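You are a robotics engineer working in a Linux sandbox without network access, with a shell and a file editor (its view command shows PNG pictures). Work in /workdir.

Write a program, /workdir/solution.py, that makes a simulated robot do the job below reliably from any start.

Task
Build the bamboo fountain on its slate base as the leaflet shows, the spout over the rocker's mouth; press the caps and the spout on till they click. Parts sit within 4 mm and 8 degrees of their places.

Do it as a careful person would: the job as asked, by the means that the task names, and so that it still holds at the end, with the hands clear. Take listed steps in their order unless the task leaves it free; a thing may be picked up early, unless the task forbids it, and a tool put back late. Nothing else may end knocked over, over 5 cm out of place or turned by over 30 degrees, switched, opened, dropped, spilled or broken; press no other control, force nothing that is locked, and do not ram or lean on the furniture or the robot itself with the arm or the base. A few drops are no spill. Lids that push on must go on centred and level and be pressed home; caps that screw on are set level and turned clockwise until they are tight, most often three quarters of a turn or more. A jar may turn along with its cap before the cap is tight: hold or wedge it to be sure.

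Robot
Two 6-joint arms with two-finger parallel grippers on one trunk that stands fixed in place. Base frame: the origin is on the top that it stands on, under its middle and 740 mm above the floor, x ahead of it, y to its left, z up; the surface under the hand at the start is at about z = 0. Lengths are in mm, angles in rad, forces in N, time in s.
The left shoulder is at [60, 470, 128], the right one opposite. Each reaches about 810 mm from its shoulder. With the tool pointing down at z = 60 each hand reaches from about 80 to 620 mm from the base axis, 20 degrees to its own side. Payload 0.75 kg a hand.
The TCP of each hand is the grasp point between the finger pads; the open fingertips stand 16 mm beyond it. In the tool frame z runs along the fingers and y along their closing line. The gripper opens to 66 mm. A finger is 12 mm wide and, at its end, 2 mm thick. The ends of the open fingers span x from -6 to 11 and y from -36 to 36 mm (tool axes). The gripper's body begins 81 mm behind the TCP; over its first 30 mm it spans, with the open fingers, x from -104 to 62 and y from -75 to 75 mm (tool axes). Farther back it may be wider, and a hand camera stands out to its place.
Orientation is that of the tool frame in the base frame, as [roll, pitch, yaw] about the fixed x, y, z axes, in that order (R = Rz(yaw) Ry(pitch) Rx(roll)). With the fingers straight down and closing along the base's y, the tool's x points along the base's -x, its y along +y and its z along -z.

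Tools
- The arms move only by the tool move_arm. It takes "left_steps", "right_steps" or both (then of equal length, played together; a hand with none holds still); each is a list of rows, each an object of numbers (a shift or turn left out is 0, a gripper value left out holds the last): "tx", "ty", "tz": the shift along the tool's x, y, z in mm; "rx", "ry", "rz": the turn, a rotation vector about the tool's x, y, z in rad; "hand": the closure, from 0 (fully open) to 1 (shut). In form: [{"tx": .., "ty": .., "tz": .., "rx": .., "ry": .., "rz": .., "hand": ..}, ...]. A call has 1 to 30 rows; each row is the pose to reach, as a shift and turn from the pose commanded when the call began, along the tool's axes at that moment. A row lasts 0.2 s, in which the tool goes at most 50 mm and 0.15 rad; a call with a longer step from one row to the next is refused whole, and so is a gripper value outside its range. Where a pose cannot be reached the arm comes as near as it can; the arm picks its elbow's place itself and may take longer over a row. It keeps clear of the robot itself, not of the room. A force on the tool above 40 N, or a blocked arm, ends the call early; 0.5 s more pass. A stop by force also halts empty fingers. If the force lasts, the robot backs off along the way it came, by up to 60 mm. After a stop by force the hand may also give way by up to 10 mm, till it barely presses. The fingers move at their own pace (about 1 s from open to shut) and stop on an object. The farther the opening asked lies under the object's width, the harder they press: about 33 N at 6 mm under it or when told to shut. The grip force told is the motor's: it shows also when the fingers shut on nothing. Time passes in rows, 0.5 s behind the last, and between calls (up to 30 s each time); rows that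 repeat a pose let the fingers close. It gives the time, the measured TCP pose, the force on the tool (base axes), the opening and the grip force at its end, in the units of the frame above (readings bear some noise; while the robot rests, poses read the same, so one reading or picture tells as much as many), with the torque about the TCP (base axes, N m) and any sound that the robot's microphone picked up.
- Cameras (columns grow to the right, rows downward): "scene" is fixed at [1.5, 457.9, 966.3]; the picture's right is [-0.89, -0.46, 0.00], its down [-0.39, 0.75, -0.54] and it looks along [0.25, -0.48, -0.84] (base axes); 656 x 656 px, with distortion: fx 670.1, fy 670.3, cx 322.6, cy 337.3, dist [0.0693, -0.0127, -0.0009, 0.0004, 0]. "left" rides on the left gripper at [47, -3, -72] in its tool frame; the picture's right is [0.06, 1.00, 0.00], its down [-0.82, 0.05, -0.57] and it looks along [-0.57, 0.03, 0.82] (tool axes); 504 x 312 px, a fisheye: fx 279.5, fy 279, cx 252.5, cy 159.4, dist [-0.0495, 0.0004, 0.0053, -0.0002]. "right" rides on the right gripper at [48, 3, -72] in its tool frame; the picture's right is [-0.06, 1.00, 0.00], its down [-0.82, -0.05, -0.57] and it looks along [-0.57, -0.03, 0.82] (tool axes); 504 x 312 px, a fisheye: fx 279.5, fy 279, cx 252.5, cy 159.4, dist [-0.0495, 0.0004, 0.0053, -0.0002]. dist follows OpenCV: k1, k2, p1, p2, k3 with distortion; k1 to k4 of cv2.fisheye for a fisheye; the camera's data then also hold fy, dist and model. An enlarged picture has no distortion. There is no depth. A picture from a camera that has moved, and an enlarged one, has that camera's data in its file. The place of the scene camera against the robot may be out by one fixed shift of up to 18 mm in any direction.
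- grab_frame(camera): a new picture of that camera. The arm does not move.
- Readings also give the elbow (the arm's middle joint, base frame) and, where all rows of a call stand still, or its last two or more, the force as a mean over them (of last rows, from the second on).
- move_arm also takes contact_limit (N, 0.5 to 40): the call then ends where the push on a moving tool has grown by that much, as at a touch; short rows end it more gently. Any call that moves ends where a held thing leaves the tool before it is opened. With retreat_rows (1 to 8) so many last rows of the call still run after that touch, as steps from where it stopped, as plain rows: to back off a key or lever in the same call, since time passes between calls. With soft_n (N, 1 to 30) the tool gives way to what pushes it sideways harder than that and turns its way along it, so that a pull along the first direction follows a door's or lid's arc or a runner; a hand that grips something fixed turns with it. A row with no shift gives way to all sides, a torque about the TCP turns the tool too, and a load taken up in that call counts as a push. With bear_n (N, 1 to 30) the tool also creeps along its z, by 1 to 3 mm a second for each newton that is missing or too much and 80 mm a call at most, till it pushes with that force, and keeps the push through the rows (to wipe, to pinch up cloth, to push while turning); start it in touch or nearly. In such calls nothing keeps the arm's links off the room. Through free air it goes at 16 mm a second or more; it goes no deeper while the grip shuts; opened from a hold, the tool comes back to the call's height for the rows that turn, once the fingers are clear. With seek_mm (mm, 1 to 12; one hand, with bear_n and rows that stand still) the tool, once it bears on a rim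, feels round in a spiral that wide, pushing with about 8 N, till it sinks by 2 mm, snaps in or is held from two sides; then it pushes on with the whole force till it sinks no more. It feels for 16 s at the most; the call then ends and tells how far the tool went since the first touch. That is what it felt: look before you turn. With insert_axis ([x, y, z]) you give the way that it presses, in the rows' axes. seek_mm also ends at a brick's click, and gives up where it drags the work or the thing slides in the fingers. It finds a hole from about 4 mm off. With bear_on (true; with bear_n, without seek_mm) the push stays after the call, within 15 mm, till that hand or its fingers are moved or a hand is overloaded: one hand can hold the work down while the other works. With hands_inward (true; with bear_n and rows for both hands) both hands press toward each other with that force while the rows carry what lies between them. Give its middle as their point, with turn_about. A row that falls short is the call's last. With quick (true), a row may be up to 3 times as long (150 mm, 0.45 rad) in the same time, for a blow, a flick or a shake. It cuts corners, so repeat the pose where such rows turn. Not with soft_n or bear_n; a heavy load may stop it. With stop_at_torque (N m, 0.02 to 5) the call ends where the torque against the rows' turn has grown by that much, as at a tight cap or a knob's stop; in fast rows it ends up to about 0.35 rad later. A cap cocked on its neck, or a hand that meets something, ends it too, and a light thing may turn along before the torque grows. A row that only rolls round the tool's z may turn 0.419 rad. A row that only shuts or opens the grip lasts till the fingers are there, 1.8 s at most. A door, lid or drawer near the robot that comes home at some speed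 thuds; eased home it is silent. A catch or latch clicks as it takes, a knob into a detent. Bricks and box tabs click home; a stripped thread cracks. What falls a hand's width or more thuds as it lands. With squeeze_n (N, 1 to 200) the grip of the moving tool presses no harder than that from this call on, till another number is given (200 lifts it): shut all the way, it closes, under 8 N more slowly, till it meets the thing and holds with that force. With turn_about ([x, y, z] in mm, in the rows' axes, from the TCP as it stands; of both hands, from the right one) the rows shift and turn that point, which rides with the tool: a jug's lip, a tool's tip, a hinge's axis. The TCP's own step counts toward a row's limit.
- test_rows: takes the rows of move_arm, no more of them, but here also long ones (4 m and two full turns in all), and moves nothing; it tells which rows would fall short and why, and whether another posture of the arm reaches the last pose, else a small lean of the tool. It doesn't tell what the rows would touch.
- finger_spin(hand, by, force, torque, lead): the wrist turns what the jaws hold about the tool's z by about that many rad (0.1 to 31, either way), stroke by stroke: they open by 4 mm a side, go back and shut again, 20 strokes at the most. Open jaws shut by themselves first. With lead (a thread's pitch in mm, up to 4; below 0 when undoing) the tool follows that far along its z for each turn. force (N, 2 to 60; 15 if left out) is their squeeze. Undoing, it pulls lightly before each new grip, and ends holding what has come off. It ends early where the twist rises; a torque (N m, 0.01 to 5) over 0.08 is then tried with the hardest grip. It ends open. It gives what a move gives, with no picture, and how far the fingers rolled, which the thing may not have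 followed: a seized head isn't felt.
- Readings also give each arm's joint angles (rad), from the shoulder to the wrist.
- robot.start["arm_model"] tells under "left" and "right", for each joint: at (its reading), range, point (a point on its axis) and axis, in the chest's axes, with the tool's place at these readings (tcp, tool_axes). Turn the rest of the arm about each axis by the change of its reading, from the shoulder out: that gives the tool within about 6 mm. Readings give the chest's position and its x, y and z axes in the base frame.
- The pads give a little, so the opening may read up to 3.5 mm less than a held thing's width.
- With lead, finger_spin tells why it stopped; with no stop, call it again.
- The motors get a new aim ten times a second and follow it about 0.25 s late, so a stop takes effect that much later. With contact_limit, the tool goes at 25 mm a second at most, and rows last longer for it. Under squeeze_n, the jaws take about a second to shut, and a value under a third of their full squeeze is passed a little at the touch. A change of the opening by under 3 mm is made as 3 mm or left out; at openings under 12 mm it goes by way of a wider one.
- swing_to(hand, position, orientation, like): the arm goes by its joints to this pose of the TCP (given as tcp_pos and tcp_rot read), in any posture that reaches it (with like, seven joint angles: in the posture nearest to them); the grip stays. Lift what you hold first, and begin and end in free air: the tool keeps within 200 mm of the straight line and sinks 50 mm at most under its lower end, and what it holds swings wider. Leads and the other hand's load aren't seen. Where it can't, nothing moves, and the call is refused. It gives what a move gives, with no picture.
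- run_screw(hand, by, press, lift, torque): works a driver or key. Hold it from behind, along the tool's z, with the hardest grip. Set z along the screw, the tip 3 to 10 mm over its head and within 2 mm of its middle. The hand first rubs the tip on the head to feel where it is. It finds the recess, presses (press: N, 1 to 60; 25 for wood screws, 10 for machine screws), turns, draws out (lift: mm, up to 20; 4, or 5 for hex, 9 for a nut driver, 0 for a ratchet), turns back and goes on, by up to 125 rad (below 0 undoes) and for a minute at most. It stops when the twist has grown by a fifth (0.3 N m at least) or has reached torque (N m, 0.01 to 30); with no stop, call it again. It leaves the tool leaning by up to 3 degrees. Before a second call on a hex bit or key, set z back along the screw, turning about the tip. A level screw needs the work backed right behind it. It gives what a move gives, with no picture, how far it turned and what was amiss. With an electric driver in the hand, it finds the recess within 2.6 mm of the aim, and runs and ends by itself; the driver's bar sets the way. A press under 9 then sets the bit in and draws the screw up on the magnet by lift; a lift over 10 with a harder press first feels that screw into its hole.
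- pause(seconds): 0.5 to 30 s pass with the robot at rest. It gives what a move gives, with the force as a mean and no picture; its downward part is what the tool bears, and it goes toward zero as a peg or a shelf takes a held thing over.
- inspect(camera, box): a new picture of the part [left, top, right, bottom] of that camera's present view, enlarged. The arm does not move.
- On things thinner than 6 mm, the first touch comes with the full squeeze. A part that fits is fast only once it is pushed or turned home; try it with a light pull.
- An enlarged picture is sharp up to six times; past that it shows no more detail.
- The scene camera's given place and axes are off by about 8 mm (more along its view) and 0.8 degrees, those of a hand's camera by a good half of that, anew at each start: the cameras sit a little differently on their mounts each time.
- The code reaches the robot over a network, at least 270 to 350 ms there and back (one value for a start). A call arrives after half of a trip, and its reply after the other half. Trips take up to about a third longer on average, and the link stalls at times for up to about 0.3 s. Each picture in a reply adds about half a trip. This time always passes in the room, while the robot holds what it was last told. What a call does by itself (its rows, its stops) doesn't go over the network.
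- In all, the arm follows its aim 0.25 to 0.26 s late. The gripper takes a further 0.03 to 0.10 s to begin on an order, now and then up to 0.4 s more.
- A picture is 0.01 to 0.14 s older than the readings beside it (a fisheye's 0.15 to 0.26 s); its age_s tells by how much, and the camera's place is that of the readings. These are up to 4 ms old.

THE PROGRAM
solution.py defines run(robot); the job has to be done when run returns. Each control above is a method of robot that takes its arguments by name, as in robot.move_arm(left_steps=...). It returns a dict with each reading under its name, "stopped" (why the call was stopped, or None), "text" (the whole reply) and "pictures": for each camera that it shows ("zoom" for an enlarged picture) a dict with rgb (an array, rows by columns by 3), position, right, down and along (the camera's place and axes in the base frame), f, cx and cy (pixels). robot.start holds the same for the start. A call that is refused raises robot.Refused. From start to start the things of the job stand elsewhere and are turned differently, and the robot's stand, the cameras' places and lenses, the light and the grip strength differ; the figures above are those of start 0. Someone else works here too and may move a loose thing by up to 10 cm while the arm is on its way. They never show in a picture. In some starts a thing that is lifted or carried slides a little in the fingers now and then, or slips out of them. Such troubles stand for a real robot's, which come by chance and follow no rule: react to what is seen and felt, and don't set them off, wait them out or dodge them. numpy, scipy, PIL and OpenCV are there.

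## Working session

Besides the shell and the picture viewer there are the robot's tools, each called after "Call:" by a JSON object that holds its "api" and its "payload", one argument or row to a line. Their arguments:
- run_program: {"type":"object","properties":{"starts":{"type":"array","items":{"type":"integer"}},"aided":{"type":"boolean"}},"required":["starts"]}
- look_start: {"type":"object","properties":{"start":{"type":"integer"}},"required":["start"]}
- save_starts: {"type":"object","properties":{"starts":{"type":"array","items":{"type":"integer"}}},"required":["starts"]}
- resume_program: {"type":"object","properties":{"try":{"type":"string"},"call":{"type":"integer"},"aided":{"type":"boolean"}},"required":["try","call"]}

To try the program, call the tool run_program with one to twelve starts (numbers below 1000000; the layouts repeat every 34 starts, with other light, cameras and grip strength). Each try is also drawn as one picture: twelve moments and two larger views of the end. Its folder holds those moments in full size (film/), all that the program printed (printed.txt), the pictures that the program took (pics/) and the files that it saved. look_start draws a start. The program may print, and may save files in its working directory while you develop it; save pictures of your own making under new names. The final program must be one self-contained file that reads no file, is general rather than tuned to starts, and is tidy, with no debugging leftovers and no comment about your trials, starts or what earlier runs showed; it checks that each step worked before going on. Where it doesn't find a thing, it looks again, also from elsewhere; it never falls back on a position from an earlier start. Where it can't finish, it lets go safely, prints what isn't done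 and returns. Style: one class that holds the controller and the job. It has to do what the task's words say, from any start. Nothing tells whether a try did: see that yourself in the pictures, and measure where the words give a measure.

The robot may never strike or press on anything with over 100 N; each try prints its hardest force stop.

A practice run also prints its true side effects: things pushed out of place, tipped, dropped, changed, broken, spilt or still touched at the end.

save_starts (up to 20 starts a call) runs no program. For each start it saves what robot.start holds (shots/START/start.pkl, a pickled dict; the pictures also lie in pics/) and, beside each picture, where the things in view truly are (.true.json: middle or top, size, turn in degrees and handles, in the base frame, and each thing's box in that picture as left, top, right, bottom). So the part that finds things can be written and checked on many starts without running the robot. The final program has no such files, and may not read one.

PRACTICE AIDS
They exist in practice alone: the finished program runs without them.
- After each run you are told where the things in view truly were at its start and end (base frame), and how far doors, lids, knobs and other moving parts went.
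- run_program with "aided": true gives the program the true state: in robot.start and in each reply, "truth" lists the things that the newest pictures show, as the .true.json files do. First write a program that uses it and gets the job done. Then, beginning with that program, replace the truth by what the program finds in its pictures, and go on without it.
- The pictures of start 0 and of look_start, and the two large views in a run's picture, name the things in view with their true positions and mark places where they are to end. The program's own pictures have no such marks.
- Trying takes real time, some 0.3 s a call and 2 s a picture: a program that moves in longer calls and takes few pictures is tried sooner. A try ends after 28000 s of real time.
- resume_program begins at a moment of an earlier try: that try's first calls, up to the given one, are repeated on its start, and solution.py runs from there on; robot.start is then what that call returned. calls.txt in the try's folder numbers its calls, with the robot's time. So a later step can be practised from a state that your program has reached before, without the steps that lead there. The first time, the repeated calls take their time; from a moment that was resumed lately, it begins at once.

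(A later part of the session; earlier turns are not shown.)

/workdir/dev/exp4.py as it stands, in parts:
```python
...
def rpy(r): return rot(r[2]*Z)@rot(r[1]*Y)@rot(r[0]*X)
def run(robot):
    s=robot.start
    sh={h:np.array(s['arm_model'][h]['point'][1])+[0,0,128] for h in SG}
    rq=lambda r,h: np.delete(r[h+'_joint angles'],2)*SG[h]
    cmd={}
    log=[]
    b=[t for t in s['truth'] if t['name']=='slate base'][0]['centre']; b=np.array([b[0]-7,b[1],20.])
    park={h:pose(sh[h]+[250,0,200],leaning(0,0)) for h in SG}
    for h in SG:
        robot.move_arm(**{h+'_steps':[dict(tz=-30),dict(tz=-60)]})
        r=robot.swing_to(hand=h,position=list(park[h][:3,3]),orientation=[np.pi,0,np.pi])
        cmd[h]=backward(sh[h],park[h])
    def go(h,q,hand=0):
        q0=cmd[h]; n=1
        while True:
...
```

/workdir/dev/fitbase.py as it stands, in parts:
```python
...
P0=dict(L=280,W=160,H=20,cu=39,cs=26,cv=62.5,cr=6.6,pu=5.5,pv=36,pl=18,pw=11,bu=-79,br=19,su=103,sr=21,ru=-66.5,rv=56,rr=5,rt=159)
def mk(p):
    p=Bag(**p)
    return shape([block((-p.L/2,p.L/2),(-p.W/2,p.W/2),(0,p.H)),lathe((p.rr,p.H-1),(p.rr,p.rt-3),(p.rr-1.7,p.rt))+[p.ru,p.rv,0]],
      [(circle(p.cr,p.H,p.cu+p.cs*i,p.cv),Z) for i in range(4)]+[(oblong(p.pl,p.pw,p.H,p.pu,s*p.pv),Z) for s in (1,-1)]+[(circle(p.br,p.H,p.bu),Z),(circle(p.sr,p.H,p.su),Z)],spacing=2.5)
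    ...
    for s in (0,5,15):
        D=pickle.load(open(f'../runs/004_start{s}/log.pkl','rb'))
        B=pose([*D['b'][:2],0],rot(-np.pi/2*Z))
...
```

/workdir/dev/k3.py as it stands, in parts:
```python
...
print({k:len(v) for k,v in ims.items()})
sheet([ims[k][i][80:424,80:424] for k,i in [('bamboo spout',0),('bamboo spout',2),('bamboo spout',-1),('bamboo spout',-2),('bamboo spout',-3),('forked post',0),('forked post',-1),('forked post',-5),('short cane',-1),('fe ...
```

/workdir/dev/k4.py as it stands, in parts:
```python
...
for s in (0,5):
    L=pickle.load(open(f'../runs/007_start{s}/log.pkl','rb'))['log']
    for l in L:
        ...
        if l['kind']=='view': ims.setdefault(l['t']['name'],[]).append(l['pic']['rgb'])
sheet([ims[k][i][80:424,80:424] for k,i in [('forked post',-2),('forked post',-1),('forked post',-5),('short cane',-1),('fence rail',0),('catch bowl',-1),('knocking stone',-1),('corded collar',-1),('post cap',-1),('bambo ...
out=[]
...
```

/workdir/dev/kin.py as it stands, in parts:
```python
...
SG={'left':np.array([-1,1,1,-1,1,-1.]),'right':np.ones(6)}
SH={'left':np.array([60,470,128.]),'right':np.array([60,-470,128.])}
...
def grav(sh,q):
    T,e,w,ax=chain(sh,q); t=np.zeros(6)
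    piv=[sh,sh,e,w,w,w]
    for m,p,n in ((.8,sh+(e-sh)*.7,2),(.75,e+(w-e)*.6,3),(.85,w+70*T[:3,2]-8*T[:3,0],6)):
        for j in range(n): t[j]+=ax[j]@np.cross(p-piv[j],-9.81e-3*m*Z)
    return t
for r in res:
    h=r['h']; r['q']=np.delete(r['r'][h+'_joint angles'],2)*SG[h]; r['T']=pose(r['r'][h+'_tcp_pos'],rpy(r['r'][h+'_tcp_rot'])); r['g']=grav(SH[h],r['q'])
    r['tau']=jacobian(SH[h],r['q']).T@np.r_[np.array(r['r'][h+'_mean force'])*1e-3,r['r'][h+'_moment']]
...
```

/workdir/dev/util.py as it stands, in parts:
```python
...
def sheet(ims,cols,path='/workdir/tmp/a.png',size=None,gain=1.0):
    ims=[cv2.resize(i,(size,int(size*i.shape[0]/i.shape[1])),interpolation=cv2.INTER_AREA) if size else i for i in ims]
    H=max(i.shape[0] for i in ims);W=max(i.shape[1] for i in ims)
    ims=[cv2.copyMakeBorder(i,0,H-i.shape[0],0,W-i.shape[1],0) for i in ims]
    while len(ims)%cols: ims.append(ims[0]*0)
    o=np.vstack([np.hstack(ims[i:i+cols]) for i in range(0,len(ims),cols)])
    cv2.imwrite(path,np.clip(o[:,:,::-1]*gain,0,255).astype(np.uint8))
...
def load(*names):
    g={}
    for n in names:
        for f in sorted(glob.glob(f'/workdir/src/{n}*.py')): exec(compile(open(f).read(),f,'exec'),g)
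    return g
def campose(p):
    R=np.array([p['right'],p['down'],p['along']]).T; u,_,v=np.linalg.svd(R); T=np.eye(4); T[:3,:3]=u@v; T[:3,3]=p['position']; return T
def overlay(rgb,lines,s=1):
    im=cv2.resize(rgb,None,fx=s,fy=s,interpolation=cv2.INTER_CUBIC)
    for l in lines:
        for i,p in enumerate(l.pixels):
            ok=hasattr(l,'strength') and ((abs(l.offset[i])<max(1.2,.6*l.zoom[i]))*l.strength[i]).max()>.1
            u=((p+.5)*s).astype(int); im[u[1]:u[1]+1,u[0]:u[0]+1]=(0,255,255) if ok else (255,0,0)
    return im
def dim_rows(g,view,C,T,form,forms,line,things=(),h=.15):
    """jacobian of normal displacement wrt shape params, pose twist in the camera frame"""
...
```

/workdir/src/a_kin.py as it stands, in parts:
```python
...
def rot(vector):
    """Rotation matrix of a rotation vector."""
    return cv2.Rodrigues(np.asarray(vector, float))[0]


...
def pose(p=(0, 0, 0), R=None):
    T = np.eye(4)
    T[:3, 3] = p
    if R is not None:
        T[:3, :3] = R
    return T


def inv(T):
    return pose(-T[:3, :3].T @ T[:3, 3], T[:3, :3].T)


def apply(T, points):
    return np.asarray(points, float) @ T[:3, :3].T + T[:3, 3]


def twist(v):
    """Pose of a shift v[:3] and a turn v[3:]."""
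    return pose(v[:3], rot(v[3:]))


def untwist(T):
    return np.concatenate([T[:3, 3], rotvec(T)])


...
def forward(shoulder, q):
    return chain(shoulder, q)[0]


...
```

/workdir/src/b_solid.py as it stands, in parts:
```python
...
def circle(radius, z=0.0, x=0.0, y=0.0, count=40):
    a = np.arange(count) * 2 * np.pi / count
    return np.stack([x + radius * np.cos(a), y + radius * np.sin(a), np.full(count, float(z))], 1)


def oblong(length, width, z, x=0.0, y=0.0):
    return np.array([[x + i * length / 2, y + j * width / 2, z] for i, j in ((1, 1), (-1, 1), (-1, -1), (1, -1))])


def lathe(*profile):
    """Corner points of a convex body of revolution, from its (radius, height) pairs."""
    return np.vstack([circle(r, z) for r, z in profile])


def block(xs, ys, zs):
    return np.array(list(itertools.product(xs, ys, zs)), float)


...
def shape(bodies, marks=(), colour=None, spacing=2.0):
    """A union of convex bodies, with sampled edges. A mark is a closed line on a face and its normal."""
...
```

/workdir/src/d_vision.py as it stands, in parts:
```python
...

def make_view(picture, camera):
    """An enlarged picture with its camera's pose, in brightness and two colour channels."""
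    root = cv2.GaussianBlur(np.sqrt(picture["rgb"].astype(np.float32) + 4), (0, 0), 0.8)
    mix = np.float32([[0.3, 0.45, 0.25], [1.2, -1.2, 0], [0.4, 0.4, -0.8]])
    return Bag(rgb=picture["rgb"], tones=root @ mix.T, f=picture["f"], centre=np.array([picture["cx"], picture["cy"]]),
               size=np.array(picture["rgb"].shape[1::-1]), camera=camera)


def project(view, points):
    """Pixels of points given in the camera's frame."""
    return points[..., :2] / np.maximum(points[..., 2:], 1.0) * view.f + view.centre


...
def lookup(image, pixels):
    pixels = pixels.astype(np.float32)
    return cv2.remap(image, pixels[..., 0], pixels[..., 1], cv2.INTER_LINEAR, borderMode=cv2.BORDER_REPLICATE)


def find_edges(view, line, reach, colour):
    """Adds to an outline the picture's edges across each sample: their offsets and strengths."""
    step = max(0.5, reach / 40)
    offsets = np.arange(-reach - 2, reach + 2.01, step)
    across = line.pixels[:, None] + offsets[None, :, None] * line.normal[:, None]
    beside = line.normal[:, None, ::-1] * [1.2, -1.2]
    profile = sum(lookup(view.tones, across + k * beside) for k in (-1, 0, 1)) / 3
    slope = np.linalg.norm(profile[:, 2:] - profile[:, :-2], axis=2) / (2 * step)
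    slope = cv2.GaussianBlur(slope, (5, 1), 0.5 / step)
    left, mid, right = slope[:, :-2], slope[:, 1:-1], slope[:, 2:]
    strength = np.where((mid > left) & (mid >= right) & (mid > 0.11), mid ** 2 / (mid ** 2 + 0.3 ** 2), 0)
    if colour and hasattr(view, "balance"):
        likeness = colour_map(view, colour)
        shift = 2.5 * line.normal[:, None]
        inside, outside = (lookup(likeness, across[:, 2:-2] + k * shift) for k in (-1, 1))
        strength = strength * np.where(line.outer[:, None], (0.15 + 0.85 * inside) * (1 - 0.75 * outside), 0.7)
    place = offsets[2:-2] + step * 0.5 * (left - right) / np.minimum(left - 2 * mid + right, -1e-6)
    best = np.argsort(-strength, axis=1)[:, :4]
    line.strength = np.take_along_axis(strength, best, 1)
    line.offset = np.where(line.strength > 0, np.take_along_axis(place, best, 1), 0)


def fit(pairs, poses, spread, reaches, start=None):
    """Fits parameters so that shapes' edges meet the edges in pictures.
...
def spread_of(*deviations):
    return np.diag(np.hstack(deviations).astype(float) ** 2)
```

View /workdir/tmp/a.png

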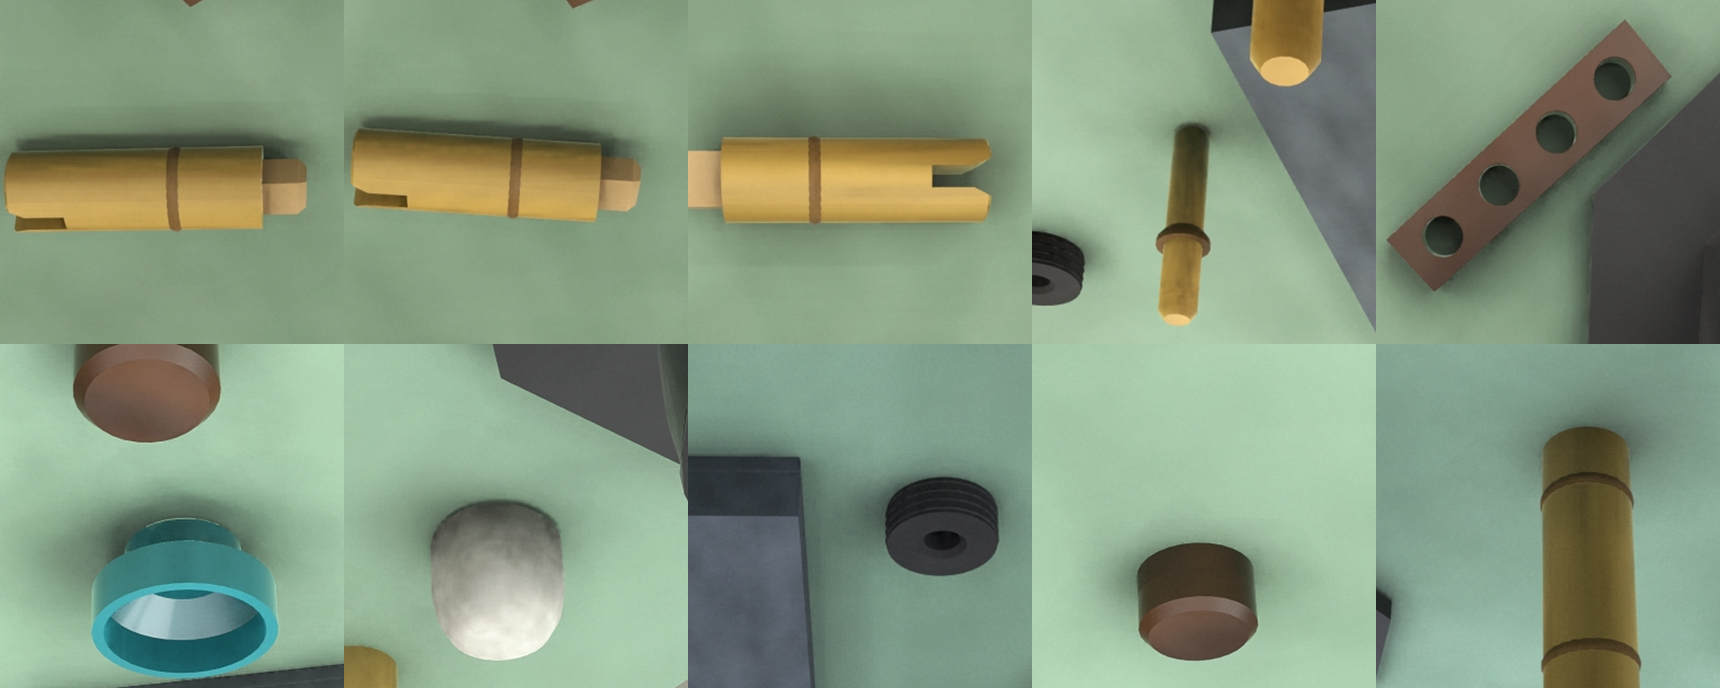

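View /workdir/tmp/b.png

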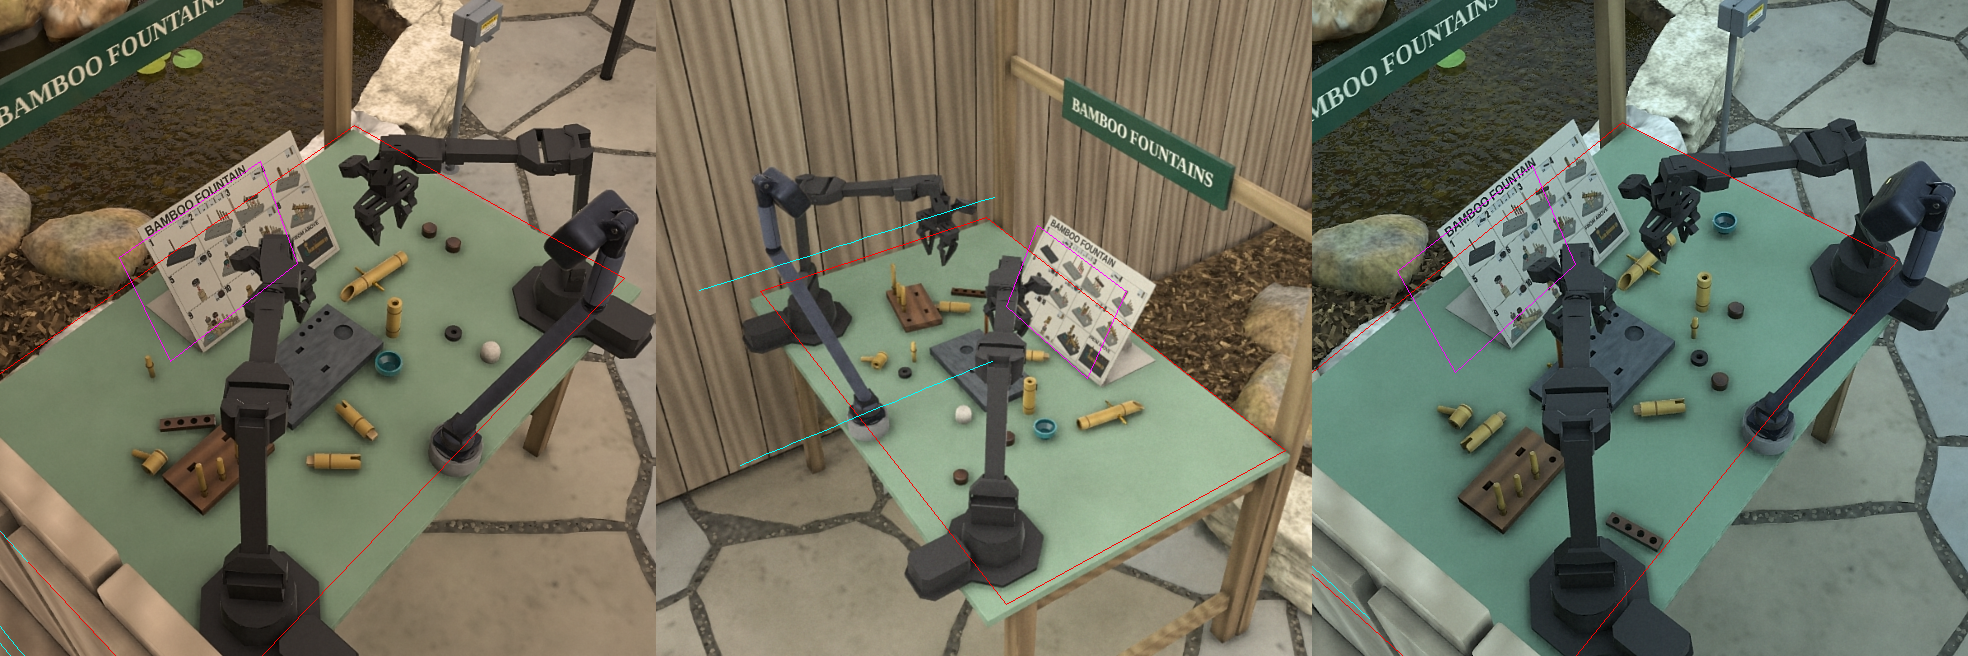

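```bash
cd /workdir/dev; cat > dims.py <<'E'
from kin import *
from fitbase import mk,P0
globals().update(load('a_','b_','d_'))
BASE=mk(dict(P0,H=22,cu=40,cv=62,cr=5.8,pu=5,pl=18.1,pw=10.1,bu=-78,br=18.6,su=102.4,sr=20.6,ru=-66,rr=4.6))
def cal(s,h):
    L=[r for r in res if r['s']==s and r['h']==h and r['match']>.75]; M=inv(L[0]['T'])@L[0]['read']
    sig=np.r_[[.05]*6,[5]*3,[.015]*3,[.01]*6,[5]*3,[.02]*2]
    cam=lambda x,q: pose(SH[h])@twist(np.r_[x[18:23],0])@forward(np.zeros(3),q+x[:6]+x[12:18]*grav(SH[h],q))@M@twist(x[6:12])
    W=[np.linalg.cholesky(np.linalg.inv(r['cov']+np.diag([.4**2]*3+[.001**2]*3))).T for r in L]
    x=least_squares(lambda x:np.r_[np.hstack([w@untwist(inv(r['C'])@cam(x*sig,r['q'])) for w,r in zip(W,L)]),x],np.zeros(len(sig)),max_nfev=6).x*sig
    return lambda q: cam(x,q)
import os
if not os.path.exists('../tmp/pv.pkl'):
    V=[]
    for s in (0,5):
        c={h:cal(s,h) for h in SG}
        for l in pickle.load(open(f'../runs/007_start{s}/log.pkl','rb'))['log']:
            if l['kind']=='view': V.append((s,l['t'],l['pic'],c[l['h']](np.delete(l['r'][l['h']+'_joint angles'],2)*SG[l['h']]),l['h']))
    for s in (0,5,15):
        D=pickle.load(open(f'../runs/004_start{s}/log.pkl','rb')); B=pose([*D['b'][:2],0],rot(-np.pi/2*Z))
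        L=[l for l in D['log'] if l['kind']=='scene']; p=[l for l in L if l['t']['name']=='slate base'][0]['pic']; v=make_view(p,campose(p))
        f=fit([(v,BASE,())],lambda x:[(v.camera@twist(x),B)],spread_of([15]*3,[.02]*3),(40,30,20,12,8,4,2,2)); print(s,f.x,f.lines[0].match)
        V+=[(s,l['t'],l['pic'],f.poses[0][0],'scene') for l in L]
    pickle.dump(V,open('../tmp/pv.pkl','wb'))
V=pickle.load(open('../tmp/pv.pkl','rb'))
RY=rot(np.pi/2*Y); RX=rot(np.pi/2*X)
def cane(L): return (lambda p: shape([lathe((p.rb,0),(p.r,p.cb),(p.r,L-p.ct),(p.rt,L)),lathe((p.rr,p.z0),(p.rr,p.z1))],spacing=1),dict(rb=4,r=5.5,cb=3,ct=3,rt=4,rr=8.5,z0=39,z1=42))
def post(p):
    body=lathe((p.r,p.zs),(p.r,103-p.ct),(p.rt,103))
    prong=cut(cut(body,-X,p.w*X),[-1,0,p.sl/10],[p.w,0,p.zf])
    return shape([np.vstack([oblong(p.tl-2*p.tc,p.tw-2*p.tc,0),oblong(p.tl,p.tw,p.th),oblong(p.tl,p.tw,p.z0+1)]),lathe((p.r,p.z0),(p.r,p.zs)),prong,prong*[-1,1,1]],spacing=1)
def rocker(p):
    tube=cut(lathe((p.r,-p.a),(p.r,p.b))@RY.T,[-1,0,p.sl/10],[-p.m,0,0])+[0,0,p.dz]
    return shape([tube,lathe((p.ar,-p.al),(p.ar,p.al))@RX.T,lathe((p.cr,-p.cl),(p.cr,p.cl))@RX.T],spacing=1)
def spout(p):
    return shape([lathe((p.r,0),(p.r,p.h),(p.rt,p.H)),lathe((p.nr,0),(p.nr,p.nl))@rot((np.pi/2+p.na/50)*X).T+[0,0,p.nz],lathe((p.rr,p.z0),(p.rr,p.z0+2))],spacing=1)
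M={'short cane':cane(66),'longest cane':cane(120),
 'forked post':(post,dict(r=13.5,zs=84,ct=3,rt=12,w=3.5,sl=6,zf=95,tl=17.4,tw=9.4,tc=1.5,th=3,z0=15)),
 'bamboo column':(lambda p:shape([lathe((p.r,0),(p.r,p.h)),lathe((p.rr,p.z0-1),(p.rr,p.z0+1)),lathe((p.rr,p.z1-1),(p.rr,p.z1+1))],[(circle(p.c,p.h),Z)],spacing=1),dict(r=14,h=100,rr=15,z0=20,z1=80,c=8)),
 'corded collar':(lambda p:shape([lathe((p.r,0),(p.r,p.h))],[(circle(p.c,p.h),Z)],spacing=1),dict(r=17,h=13,c=8)),
 'post cap':(lambda p:shape([lathe((p.r,0),(p.r,p.h),(p.rt,p.H))],spacing=1),dict(r=18,h=18,rt=15,H=21)),
 'catch bowl':(lambda p:shape([lathe((p.r0,0),(p.r1,2),(p.r1,p.z1)),lathe((p.r1,p.z1),(p.r,p.z2),(p.r,p.H))],[(circle(p.c,p.H),Z)],spacing=1),dict(r0=16.5,r1=18,z1=10,r=28,z2=18,H=30,c=24)),
 'knocking stone':(lambda p:shape([lathe((p.r0,0),(p.r1,2),(p.r2,12),(p.r3,20),(p.r4,27),(p.r5,32),(p.r6,36))],spacing=1),dict(r0=18.5,r1=20,r2=20,r3=19,r4=16,r5=12,r6=5)),
 'fence rail':(lambda p:shape([block((-p.l,p.l),(-p.w,p.w),(0,p.h))],[(circle(p.c,p.h,x),Z) for x in (-39,-13,13,39)],spacing=1),dict(l=54,w=12,h=12,c=7)),
 'bamboo rocker':(rocker,dict(r=14,a=80,b=105,sl=14,m=62,dz=0,ar=3,al=47,cr=6,cl=20)),
 'bamboo spout':(spout,dict(r=14,h=41,rt=11,H=43,nr=6,nl=55,na=14,nz=27,rr=15,z0=36))}
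def starts(t):
    c=np.array(t['centre']); Rz=rot(np.radians(t['yaw'])*Z); n=t['name']
    if n=='bamboo rocker': return [pose(c,Rz)@pose([-12.5,0,0])]
    if t['tilt']==90:
        return [pose([*c[:2],14],Rz@rot(k*np.pi/2*Z)@RY@rot(j*np.pi/2*Z))@pose([0,0,-51.5] if n=='forked post' else [0,19.5,-21.5]) for k in range(4) for j in ((1,) if n=='forked post' else (0,2))]
    return [pose([*c[:2],t['foot_top_z'][0]],Rz)]
ims=[]
for n in (sys.argv[1:] or M):
    make,P=M[n]; P=dict(P); G={}
    for s,t,pic,C,h in V:
        if t['name']==n: G.setdefault((s,tuple(t['centre'])),[t,[],None])[1].append(make_view(pic,C))
    for it in range(7):
        form=make(Bag(**P)); forms=[make(Bag(**{**P,k:P[k]+.15})) for k in P]; H=np.eye(len(P))*2.; b=np.zeros(len(P)); ms=[]
        for g in G.values():
            t,vs,T=g
            def run(T,reach): return fit([(v,form,()) for v in vs],lambda x:[(v.camera@pose(x[6+3*i:9+3*i]),T@twist(x[:6])) for i,v in enumerate(vs)],spread_of([2]*3,[.1]*3,[2,2,.7]*len(vs)),reach)
            f=max((run(T0,(8,4,2,1.5)) for T0 in starts(t)),key=lambda f:sum(l.match for l in f.lines)); ms+=[l.match for l in f.lines]
            if it==6 and t['tilt']==90 or it==6 and n=='bamboo rocker': print('  ',t['yaw'],f.poses[0][1][:3].T.ravel())
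            for v,l,(C,T) in zip(vs,f.lines,f.poses):
                if l.match<.4: continue
                J,Jp,_=dim_rows(globals(),v,C,T,form,forms,l); w=l.weight[:,None]; Jp=Jp[:,:2]
                J=J-Jp@np.linalg.solve(Jp.T@(w*Jp)+np.eye(2),Jp.T@(w*J)); H+=J.T@(w*J); b+=J.T@(l.weight*l.gap)
            if it==6 and n in('bamboo rocker','bamboo spout'): ims.append(overlay(vs[0].rgb,f.lines[:1])[130:530,130:530] if n=='bamboo spout' else overlay(vs[0].rgb,f.lines[:1])[100:560,100:560])
        for k,e in zip(P,np.linalg.solve(H,b)): P[k]+=e
    print(n,len(ms),'%.2f'%np.median(ms),{k:round(float(v),2) for k,v in P.items()})
if ims: sheet(ims,3,gain=1.2)
E
time python3 dims.py
```

```text
0 [ -4.104   4.778 -25.842   0.017   0.009   0.006] 0.9983338987761388
5 [-7.436 -7.639 -1.197 -0.017 -0.003 -0.008] 0.9974205437414932
15 [  0.683 -10.15    0.308   0.004  -0.003  -0.002] 0.9994478729538404
short cane 13 0.99 {'rb': 5.03, 'r': 5.79, 'cb': 2.74, 'ct': 2.65, 'rt': 4.26, 'rr': 8.4, 'z0': 39.33, 'z1': 41.27}
longest cane 13 0.75 {'rb': 3.62, 'r': 5.91, 'cb': 5.08, 'ct': 3.04, 'rt': 3.93, 'rr': 8.47, 'z0': 38.25, 'z1': 40.12}
   -121.0 [ -0.515  -0.857  -0.003  -0.003  -0.002   1.     -0.857   0.515  -0.001 439.532 286.122  15.311]
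   72.0 [  0.311   0.95   -0.006   0.004   0.005   1.      0.95   -0.311  -0.002 374.998 546.123  13.88 ]
   151.0 [ -0.875   0.483   0.005   0.003  -0.006   1.      0.483   0.875   0.004 483.463 203.719  15.314]
   -157.0 [ -0.92   -0.391   0.002   0.004  -0.005   1.     -0.391   0.92    0.006 501.976  61.67   14.687]
   -52.0 [  0.61   -0.793   0.003  -0.007  -0.002   1.     -0.793  -0.61   -0.007 143.49  211.038  15.892]
forked post 16 1.00 {'r': 13.98, 'zs': 83.03, 'ct': 1.38, 'rt': 12.52, 'w': 3.54, 'sl': 5.14, 'zf': 97.09, 'tl': 18.05, 'tw': 10.1, 'tc': 1.89, 'th': 3.06, 'z0': 15.01}
bamboo column 8 0.99 {'r': 14.87, 'h': 99.78, 'rr': 15.37, 'z0': 19.36, 'z1': 80.91, 'c': 8.71}
corded collar 8 0.93 {'r': 17.67, 'h': 12.67, 'c': 7.68}
post cap 26 0.99 {'r': 17.75, 'h': 18.31, 'rt': 15.01, 'H': 21.22}
catch bowl 13 1.00 {'r0': 15.79, 'r1': 18.12, 'z1': 9.22, 'r': 27.87, 'z2': 16.17, 'H': 30.25, 'c': 24.29}
knocking stone 8 0.93 {'r0': 17.88, 'r1': 19.62, 'r2': 19.58, 'r3': 19.46, 'r4': 17.82, 'r5': 15.21, 'r6': 5.0}
fence rail 8 0.99 {'l': 53.91, 'w': 11.95, 'h': 11.85, 'c': 6.93}
   -91.0 [  -0.022   -1.       0.014    1.      -0.022   -0.009    0.009    0.014    1.     470.022 -433.085   15.44 ]
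   -108.0 [  -0.316   -0.948    0.043    0.949   -0.315    0.014   -0.       0.045    0.999  491.3   -186.473   15.849]
   95.0 [  -0.075    0.997   -0.028   -0.995   -0.073    0.066    0.063    0.033    0.997  379.124 -258.922   17.923]
bamboo rocker 3 0.96 {'r': 15.04, 'a': 78.92, 'b': 103.92, 'sl': 13.46, 'm': 63.6, 'dz': -0.39, 'ar': 2.76, 'al': 47.06, 'cr': 5.63, 'cl': 19.22}
   146.0 [  -0.359    0.173    0.917    0.747   -0.536    0.393    0.559    0.827    0.063  141.745 -136.347   14.422]
   -99.0 [ -0.092  -0.176   0.98    0.27    0.943   0.195  -0.958   0.283  -0.039 498.631 294.133  14.625]
   -139.0 [ -0.18   -0.128   0.975   0.802   0.555   0.221  -0.57    0.822   0.003 401.971 235.294  13.447]
bamboo spout 3 0.71 {'r': 14.53, 'h': 40.05, 'rt': 13.46, 'H': 43.08, 'nr': 6.61, 'nl': 54.35, 'na': 14.69, 'nz': 28.48, 'rr': 14.39, 'z0': 36.6}
real	0m45.551s
user	0m45.002s
sys	0m0.716s
```

View /workdir/tmp/a.png

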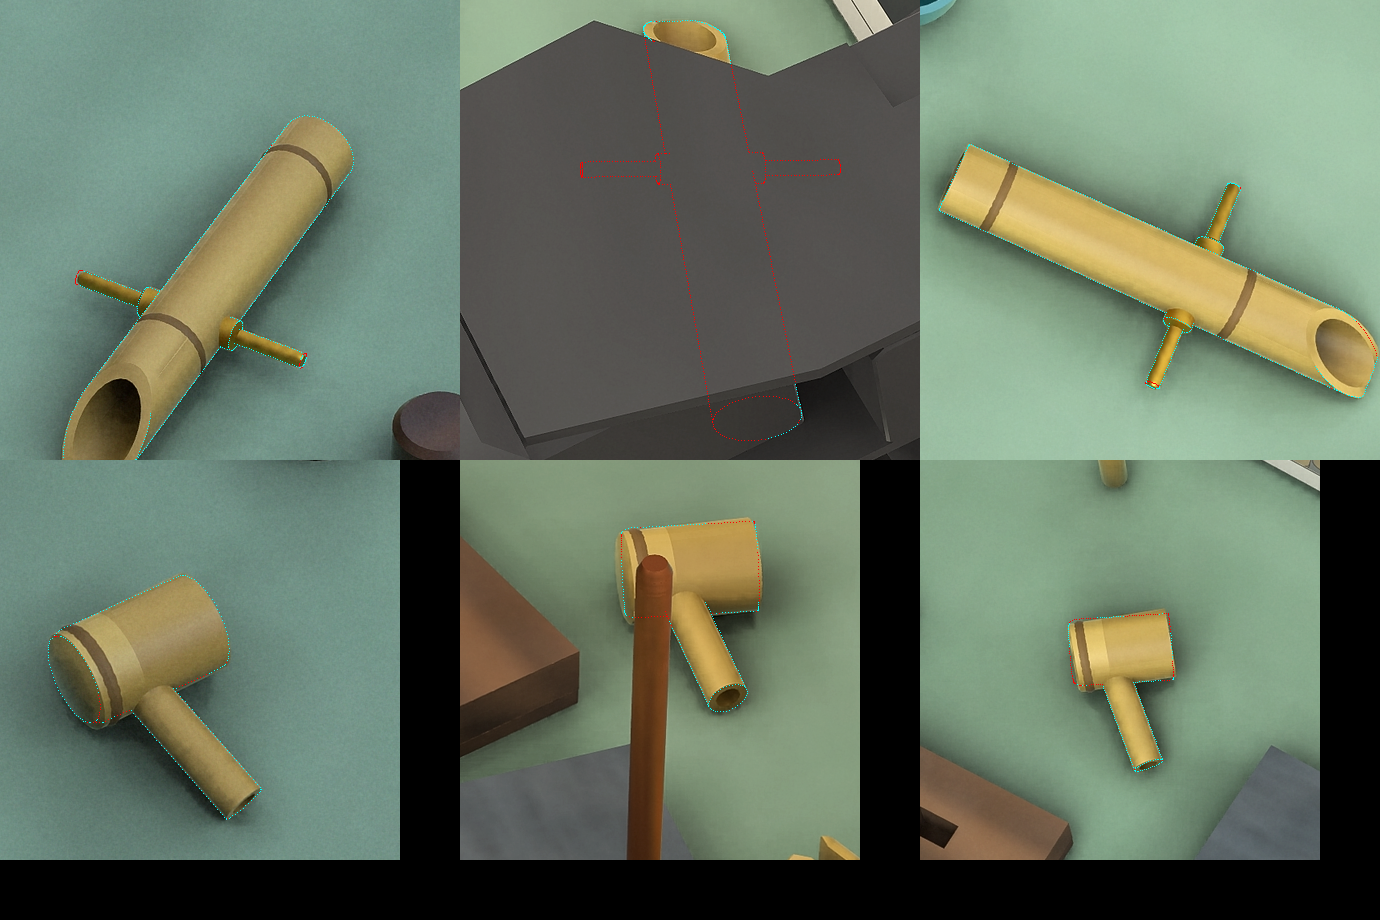

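```bash
cd /workdir; python3 - <<'E'
s=open('src/d_vision.py').read()
a=s.index('def make_view'); b=s.index('def project')
s=s[:a]+'''GAMMA = 2.2


def make_view(picture, camera):
    """An enlarged picture with its camera's pose; tones are brightness and two colour channels in linear light."""
    light = cv2.GaussianBlur((picture["rgb"] / np.float32(255)) ** GAMMA, (0, 0), 0.8)
    mix = np.float32([[0.3, 0.45, 0.25], [1.2, -1.2, 0], [0.4, 0.4, -0.8]])
    return Bag(rgb=picture["rgb"], tones=light @ mix.T, f=picture["f"], centre=np.array([picture["cx"], picture["cy"]]),
               size=np.array(picture["rgb"].shape[1::-1]), camera=camera)


'''+s[b:]
s=s.replace('''    strength = np.where((mid > left) & (mid >= right) & (mid > 0.11), mid ** 2 / (mid ** 2 + 0.3 ** 2), 0)
''','''    contrast = mid / (profile[:, 2:-2, 0] + 0.01) ** 0.8
    strength = np.where((mid > left) & (mid >= right) & (contrast > 0.03), contrast ** 2 / (contrast ** 2 + 0.08 ** 2), 0)
''').replace("np.minimum(left - 2 * mid + right, -1e-6)","np.minimum(left - 2 * mid + right, -1e-9)")
open('src/d_vision.py','w').write(s)
E
cd dev; for g in 1.0 1.6 2.2; do sed -i "s/^GAMMA = .*/GAMMA = $g/" ../src/d_vision.py; OMP_NUM_THREADS=1 python3 fitbase2.py | tr -d '\n' | cut -c1-720; echo; done; python3 - <<'E'
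from util import *
for s in (0,5):
    print([(l['hand'],l['r'][l['h']+'_opening'],l['r'][l['h']+'_finger_force']) for l in pickle.load(open(f'../runs/004_start{s}/log.pkl','rb'))['log'] if l['kind']=='fingers'])
E
```

```text
0.22681447299474713 {'L': 280.0, 'W': 160.07, 'H': 21.98, 'cu': 39.93, 'cs': 26.0, 'cv': 62.07, 'cr': 5.88, 'pu': 4.89, 'pv': 36.03, 'pl': 18.37, 'pw': 10.34, 'bu': -78.04, 'br': 18.65, 'su': 102.39, 'sr': 20.65, 'ru': -66.08, 'rv': 56.11, 'rr': 4.74, 'rt': 159.16}[-0.035  0.056 -0.026  0.006 -0.014  0.    -0.015 -0.011 -0.002 -0.003 -0.003 -0.006 -0.01   0.     0.024 -0.051 -0.006 -0.249][[-0.488  0.534 -1.298] [-0.195 -0.105 -1.014] [-0.294  0.665 -0.949] [-0.001 -0.208 -0.826] [-0.688  0.356 -1.508] [-0.27  -0.876 -0.734]] [0.157 0.347 0.384][0.537 0.742 0.749 0.774 0.775 0.776 0.803 0.805 0.807 0.807]

0.23507341064904835 {'L': 280.0, 'W': 160.14, 'H': 22.41, 'cu': 39.95, 'cs': 26.01, 'cv': 62.06, 'cr': 6.05, 'pu': 4.91, 'pv': 36.04, 'pl': 18.69, 'pw': 10.67, 'bu': -78.03, 'br': 18.72, 'su': 102.42, 'sr': 20.72, 'ru': -66.09, 'rv': 56.14, 'rr': 4.87, 'rt': 159.47}[-0.057  0.051 -0.021  0.007 -0.024  0.    -0.014 -0.016 -0.002 -0.004 -0.001 -0.006 -0.011 -0.001  0.019 -0.042 -0.004 -0.284][[-0.329  0.739 -1.251] [-0.199 -0.236 -1.526] [-0.114  0.808 -0.793] [-0.058 -0.202 -0.988] [-0.428  0.452 -1.32 ] [-0.137 -1.056 -0.585]] [0.154 0.342 0.377][0.523 0.704 0.729 0.735 0.747 0.755 0.761 0.779 0.784 0.79 ]

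0.2524528299782953 {'L': 280.0, 'W': 160.17, 'H': 22.86, 'cu': 39.95, 'cs': 26.01, 'cv': 62.06, 'cr': 6.17, 'pu': 4.93, 'pv': 36.04, 'pl': 18.91, 'pw': 10.9, 'bu': -78.01, 'br': 18.78, 'su': 102.44, 'sr': 20.77, 'ru': -66.09, 'rv': 56.16, 'rr': 4.98, 'rt': 159.81}[-0.069  0.049 -0.011  0.006 -0.03   0.    -0.005 -0.018 -0.003 -0.005  0.007 -0.005 -0.008 -0.002  0.011 -0.029 -0.002 -0.271][[-0.147  0.91  -1.2  ] [-0.151 -0.313 -1.603] [ 0.087  0.906 -0.66 ] [-0.066 -0.217 -1.038] [-0.22   0.53  -1.106] [-0.052 -1.435 -0.385]] [0.154 0.345 0.378][0.51  0.678 0.714 0.715 0.72  0.734 0.74  0.742 0.747 0.747]

[(1, 0.0, 23.0), (0.8, 13.0, 0.1), (0.55, 30.0, 0.0), (0.3, 46.1, 0.1), (0, 65.9, 0.2), (1, 0.0, 23.8), (0.8, 13.0, 0.0), (0.55, 30.0, 0.0), (0.3, 46.1, 0.1), (0, 65.9, 0.0)]
[(1, 0.0, 25.5), (0.8, 13.0, 0.1), (0.55, 30.1, 0.1), (0.3, 46.1, 0.0), (0, 66.1, 0.0), (1, 0.0, 26.2), (0.8, 13.0, 0.0), (0.55, 30.1, 0.0), (0.3, 46.1, 0.0), (0, 66.1, 0.1)]
```

```bash
cd /workdir/dev; sed -i "s/^GAMMA = .*/GAMMA = 2.0/" ../src/d_vision.py; cat > fing.py <<'E'
from kin import *
import json
globals().update(load('a_','b_','d_'))
def K(p): return np.array([[p['f'],0,p['cx']],[0,p['f'],p['cy']],[0,0,1]])
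def rd(r,i): p=json.load(open(f'../runs/{r}/pics/%03d_zoom.json'%i)); p['rgb']=cv2.imread(f'../runs/{r}/pics/%03d_zoom.png'%i); return p
L=pickle.load(open('../runs/005_start5/log.pkl','rb'))
for a,b in [(l[1],l[2]) for l in L[:2]]+[(rd('003_start0',6),rd('003_start0',8)),(rd('003_start0',7),rd('003_start0',8)),(rd('001_start0',1),rd('001_start0',3)),(rd('001_start0',1),rd('001_start0',5))]:
    H=K(b)@np.linalg.inv(K(a)); A=cv2.warpPerspective(a['rgb'][...,1].astype('f'),H,b['rgb'].shape[:2],flags=cv2.INTER_CUBIC); B=cv2.GaussianBlur(b['rgb'][...,1].astype('f'),(0,0),H[0,0]*.6)
    _,W=cv2.findTransformECC(B,A,np.eye(2,3,dtype='f'),cv2.MOTION_AFFINE,(3,200,1e-7)); print('%.2f'%H[0,0],(W@[252,252,1]-252)/(H[0,0]-1),W[0,0],W[1,1])
def finger(p):
    rows=[]
    for z,xp,xm,g,t in ((16,p.xp,p.xm,p.g0,p.t0),(-24,p.xp1,p.xm1,p.g1,p.t1)):
        rows.append(block((xp,xm),(g,t),(z,)))
    return shape([np.vstack(rows)],spacing=1)
P=dict(xp=6,xm=-6,g0=0,t0=2,xp1=20,xm1=-14,g1=1,t1=14)
G=[]
for s in (0,5,15):
    D=pickle.load(open(f'../runs/004_start{s}/log.pkl','rb'))['log']
    for h in SG:
        L=[r for r in res if r['s']==s and r['h']==h and r['match']>.7]; M=inv(L[0]['T'])@L[0]['read']
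        sig=np.r_[[.05]*6,[5]*3,[.015]*3,[.01]*6,[5]*3,[.02]*2]
        cam=lambda x,q: pose(SH[h])@twist(np.r_[x[18:23],0])@forward(np.zeros(3),q+x[:6]+x[12:18]*grav(SH[h],q))@M@twist(x[6:12])
        W=[np.linalg.cholesky(np.linalg.inv(r['cov']+np.diag([.4**2]*3+[.001**2]*3))).T for r in L]
        o=least_squares(lambda x:np.r_[np.hstack([w@untwist(inv(r['C'])@cam(x*sig,r['q'])) for w,r in zip(W,L)]),x],np.zeros(len(sig)),max_nfev=6);x=o.x*sig
        G.append((s,h,M@twist(x[6:12]),[(make_view(l['pic'],None),l['r'][h+'_opening']) for l in D if l['kind']=='fingers' and l['h']==h and l['hand']<.9],x[6:12],o.cost))
def strip(f):
    f=Bag(**vars(f)); k=f.at[:,2]>-22
    for n in ("at", "along", "n1", "n2", "sharp", "owner", "length"): setattr(f,n,getattr(f,n)[k])
    return f
def mirror(p): return {k:(-v if k[0] in 'gt' else v) for k,v in p.items()}
for it in range(8):
    F={sg:(strip(finger(Bag(**m(P)))),[strip(finger(Bag(**m({**P,k:P[k]+.15})))) for k in P]) for sg,m in ((1,dict),(-1,mirror))}
    H=np.eye(len(P)); b=np.zeros(len(P)); ims=[]
    for s,h,M,vs,x0,cost in G:
        items=[(v,o,sg) for v,o in vs for sg in (1,-1)]
        f=fit([(v,F[sg][0],()) for v,o,sg in items],lambda x:[(M@twist(x),pose([0,sg*o/2,0])) for v,o,sg in items],spread_of([1.5]*3,[.005]*3),(5,3,2,1))
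        Hh=np.zeros((len(P)+6,)*2); bb=np.zeros(len(P)+6); pr=np.linalg.inv(spread_of([1.]*3,[.003]*3)); Hh[-6:,-6:]=pr; bb[-6:]=-pr@f.x
        for (v,o,sg),l,(C,T) in zip(items,f.lines,f.poses):
            J=np.hstack(dim_rows(globals(),v,C,T,*F[sg],l)[:2]); Hh+=J.T@(J*l.weight[:,None]); bb+=J.T@(l.weight*l.gap)
        S=Hh[:-6,-6:]@np.linalg.inv(Hh[-6:,-6:]); H+=Hh[:-6,:-6]-S@Hh[-6:,:-6]; b+=bb[:-6]-S@bb[-6:]
        if it==7: print(s,h,'%.0f'%cost,x0,f.x,np.mean([l.match for l in f.lines]).round(2)); ims+=[overlay(np.clip(vs[i][0].rgb*1.8,0,255).astype('uint8'),f.lines[2*i:2*i+2]) for i in (0,1,3)]
    for k,e in zip(P,np.linalg.solve(H,b)): P[k]+=e
print({k:round(float(v),2) for k,v in P.items()}); sheet(ims[:3],3)
E
OMP_NUM_THREADS=1 python3 fing.py
```

```text
2.55 [-0.268 -0.186] 1.0002284 1.0019891
2.55 [-0.276 -0.188] 1.0004209 1.0021695
3.89 [-0.32  -0.207] 0.99794173 0.99922556
2.25 [-0.256 -0.12 ] 0.99954385 0.9998386
2.38 [-0.437 -0.387] 1.0000541 1.000066
2.37 [-0.464 -0.332] 1.0003562 1.0005006
0 left 116 [-2.739 -0.415 -6.834 -0.008 -0.001 -0.001] [ 3.401 -2.629  3.618  0.001  0.007  0.009] 0.37
0 right 86 [0.289 3.281 9.984 0.001 0.002 0.001] [-1.346 -2.561  1.161  0.003  0.    -0.   ] 0.23
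5 left 105 [-0.974  5.253 -6.175 -0.008  0.006  0.001] [ 3.675  0.377  5.686 -0.     0.006  0.004] 0.22
5 right 96 [ 3.45  -0.611  5.113 -0.005  0.006  0.003] [ 0.456 -4.224  2.792  0.006  0.002  0.01 ] 0.29
15 left 162 [ 0.003  1.173  1.861  0.012 -0.008 -0.004] [ 0.28  -2.414  6.298  0.005 -0.001  0.001] 0.26
15 right 631 [  0.015  -1.838 -11.071   0.005   0.007   0.01 ] [-2.928  2.378  7.03  -0.001 -0.005 -0.002] 0.2
{'xp': -2.44, 'xm': -15.28, 'g0': -3.75, 't0': 0.21, 'xp1': 7.72, 'xm1': -46.61, 'g1': 5.24, 't1': 20.08}
```

View /workdir/tmp/a.png

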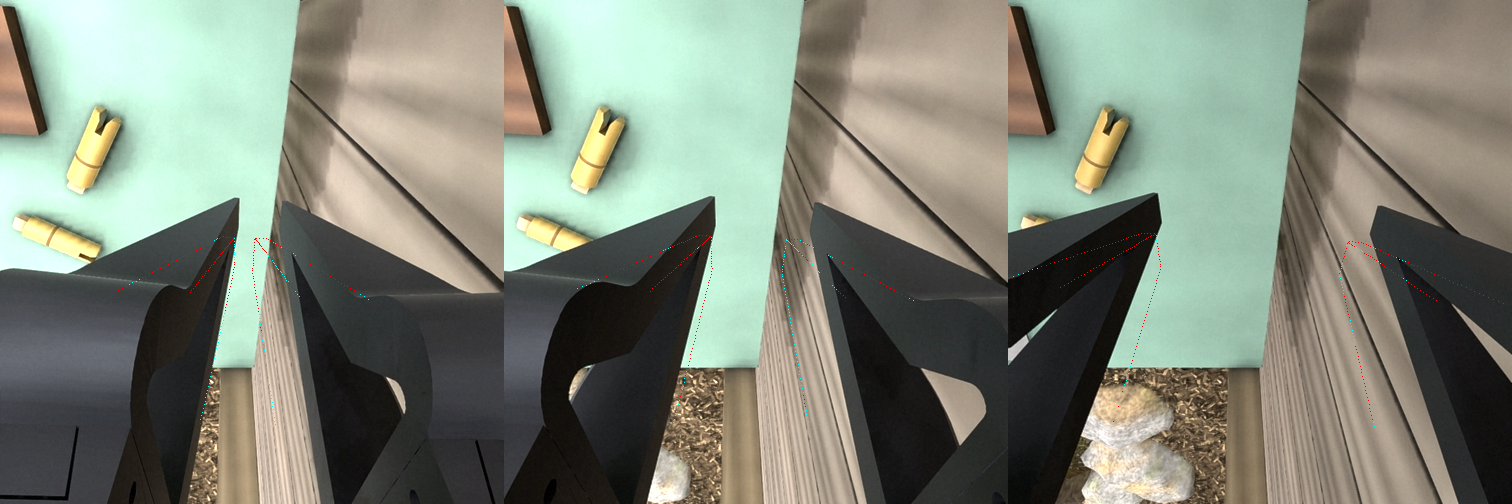

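```bash
cd /workdir/dev; sed -i 's/centre=np.array(\[picture\["cx"\], picture\["cy"\]\])/centre=np.array([picture["cx"], picture["cy"]]) - 0.35/' ../src/d_vision.py; OMP_NUM_THREADS=1 python3 fitbase2.py | head -1; sed -i 's/^P=dict(xp=6.*/P=dict(xp=9.3,xm=-.5,g0=.3,t0=1.6,xp1=18,xm1=-18,g1=1,t1=15)/' fing.py; cat >> fing.py <<'E'
L=pickle.load(open('../runs/005_start5/log.pkl','rb')); out=[]
F={sg:strip(finger(Bag(**m(P)))) for sg,m in ((1,dict),(-1,mirror))}
from fitbase import coarse
for i in (1,4,5):
    r,p,_=L[i]; v=make_view(p,campose(p)); T=pose(r['right_tcp_pos'],rpy(r['right_tcp_rot'])); o=r['right_opening']
    tip={1:(207,193),4:(216,200),5:(216,201)}[i]
    d=project(v,apply(inv(v.camera)@T,[4,0,16]))-tip; C=v.camera@twist([0,0,0,-d[1]/v.f,d[0]/v.f,0])
    g=np.mgrid[-230:30:.4,-130:130:.4]; pts=np.stack([g[1],0*g[0],g[0]] if i==1 else [0*g[0],g[1],g[0]],-1)
    im=np.clip(lookup(v.rgb,project(v,apply(inv(C)@T,pts)))*2.,0,255).astype('uint8')
    im[25::50,:,0]=255; im[:,25::50,0]=255; im[575,:,1]=255; im[:,325,1]=255; out.append(im)
sheet(out,3,'../tmp/b.png')
E
OMP_NUM_THREADS=1 python3 fing.py | tail -7
```

```text
0.24664425091547654 {'L': 280.0, 'W': 160.13, 'H': 22.7, 'cu': 39.93, 'cs': 26.01, 'cv': 62.05, 'cr': 6.13, 'pu': 4.92, 'pv': 36.03, 'pl': 18.85, 'pw': 10.83, 'bu': -78.02, 'br': 18.76, 'su': 102.43, 'sr': 20.75, 'ru': -66.08, 'rv': 56.13, 'rr': 4.94, 'rt': 159.6}
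0 left 111 [-2.834 -0.531 -6.549 -0.007 -0.002 -0.002] [ 0.252  2.239 -8.169 -0.     0.    -0.004] 0.33
0 right 82 [ 0.21   3.121 10.187  0.002  0.001  0.001] [-0.206 -2.692 -4.272  0.004 -0.     0.001] 0.25
5 left 101 [-1.085  5.088 -5.91  -0.007  0.005  0.001] [ 0.064  1.022 -5.408  0.002 -0.    -0.001] 0.34
5 right 93 [ 3.393 -0.721  5.433 -0.004  0.006  0.002] [-0.492 -0.757 -4.792  0.002  0.002  0.011] 0.35
15 left 152 [-0.075  1.087  2.071  0.013 -0.008 -0.004] [-0.006  3.719 -8.595 -0.003 -0.    -0.001] 0.28
15 right 573 [ -0.12   -2.098 -10.782   0.006   0.006   0.009] [ 1.103  2.054 -5.801 -0.001  0.002  0.006] 0.3
{'xp': 18.53, 'xm': 12.13, 'g0': 0.04, 't0': 1.04, 'xp1': 24.38, 'xm1': -11.47, 'g1': 2.77, 't1': 15.39}
```

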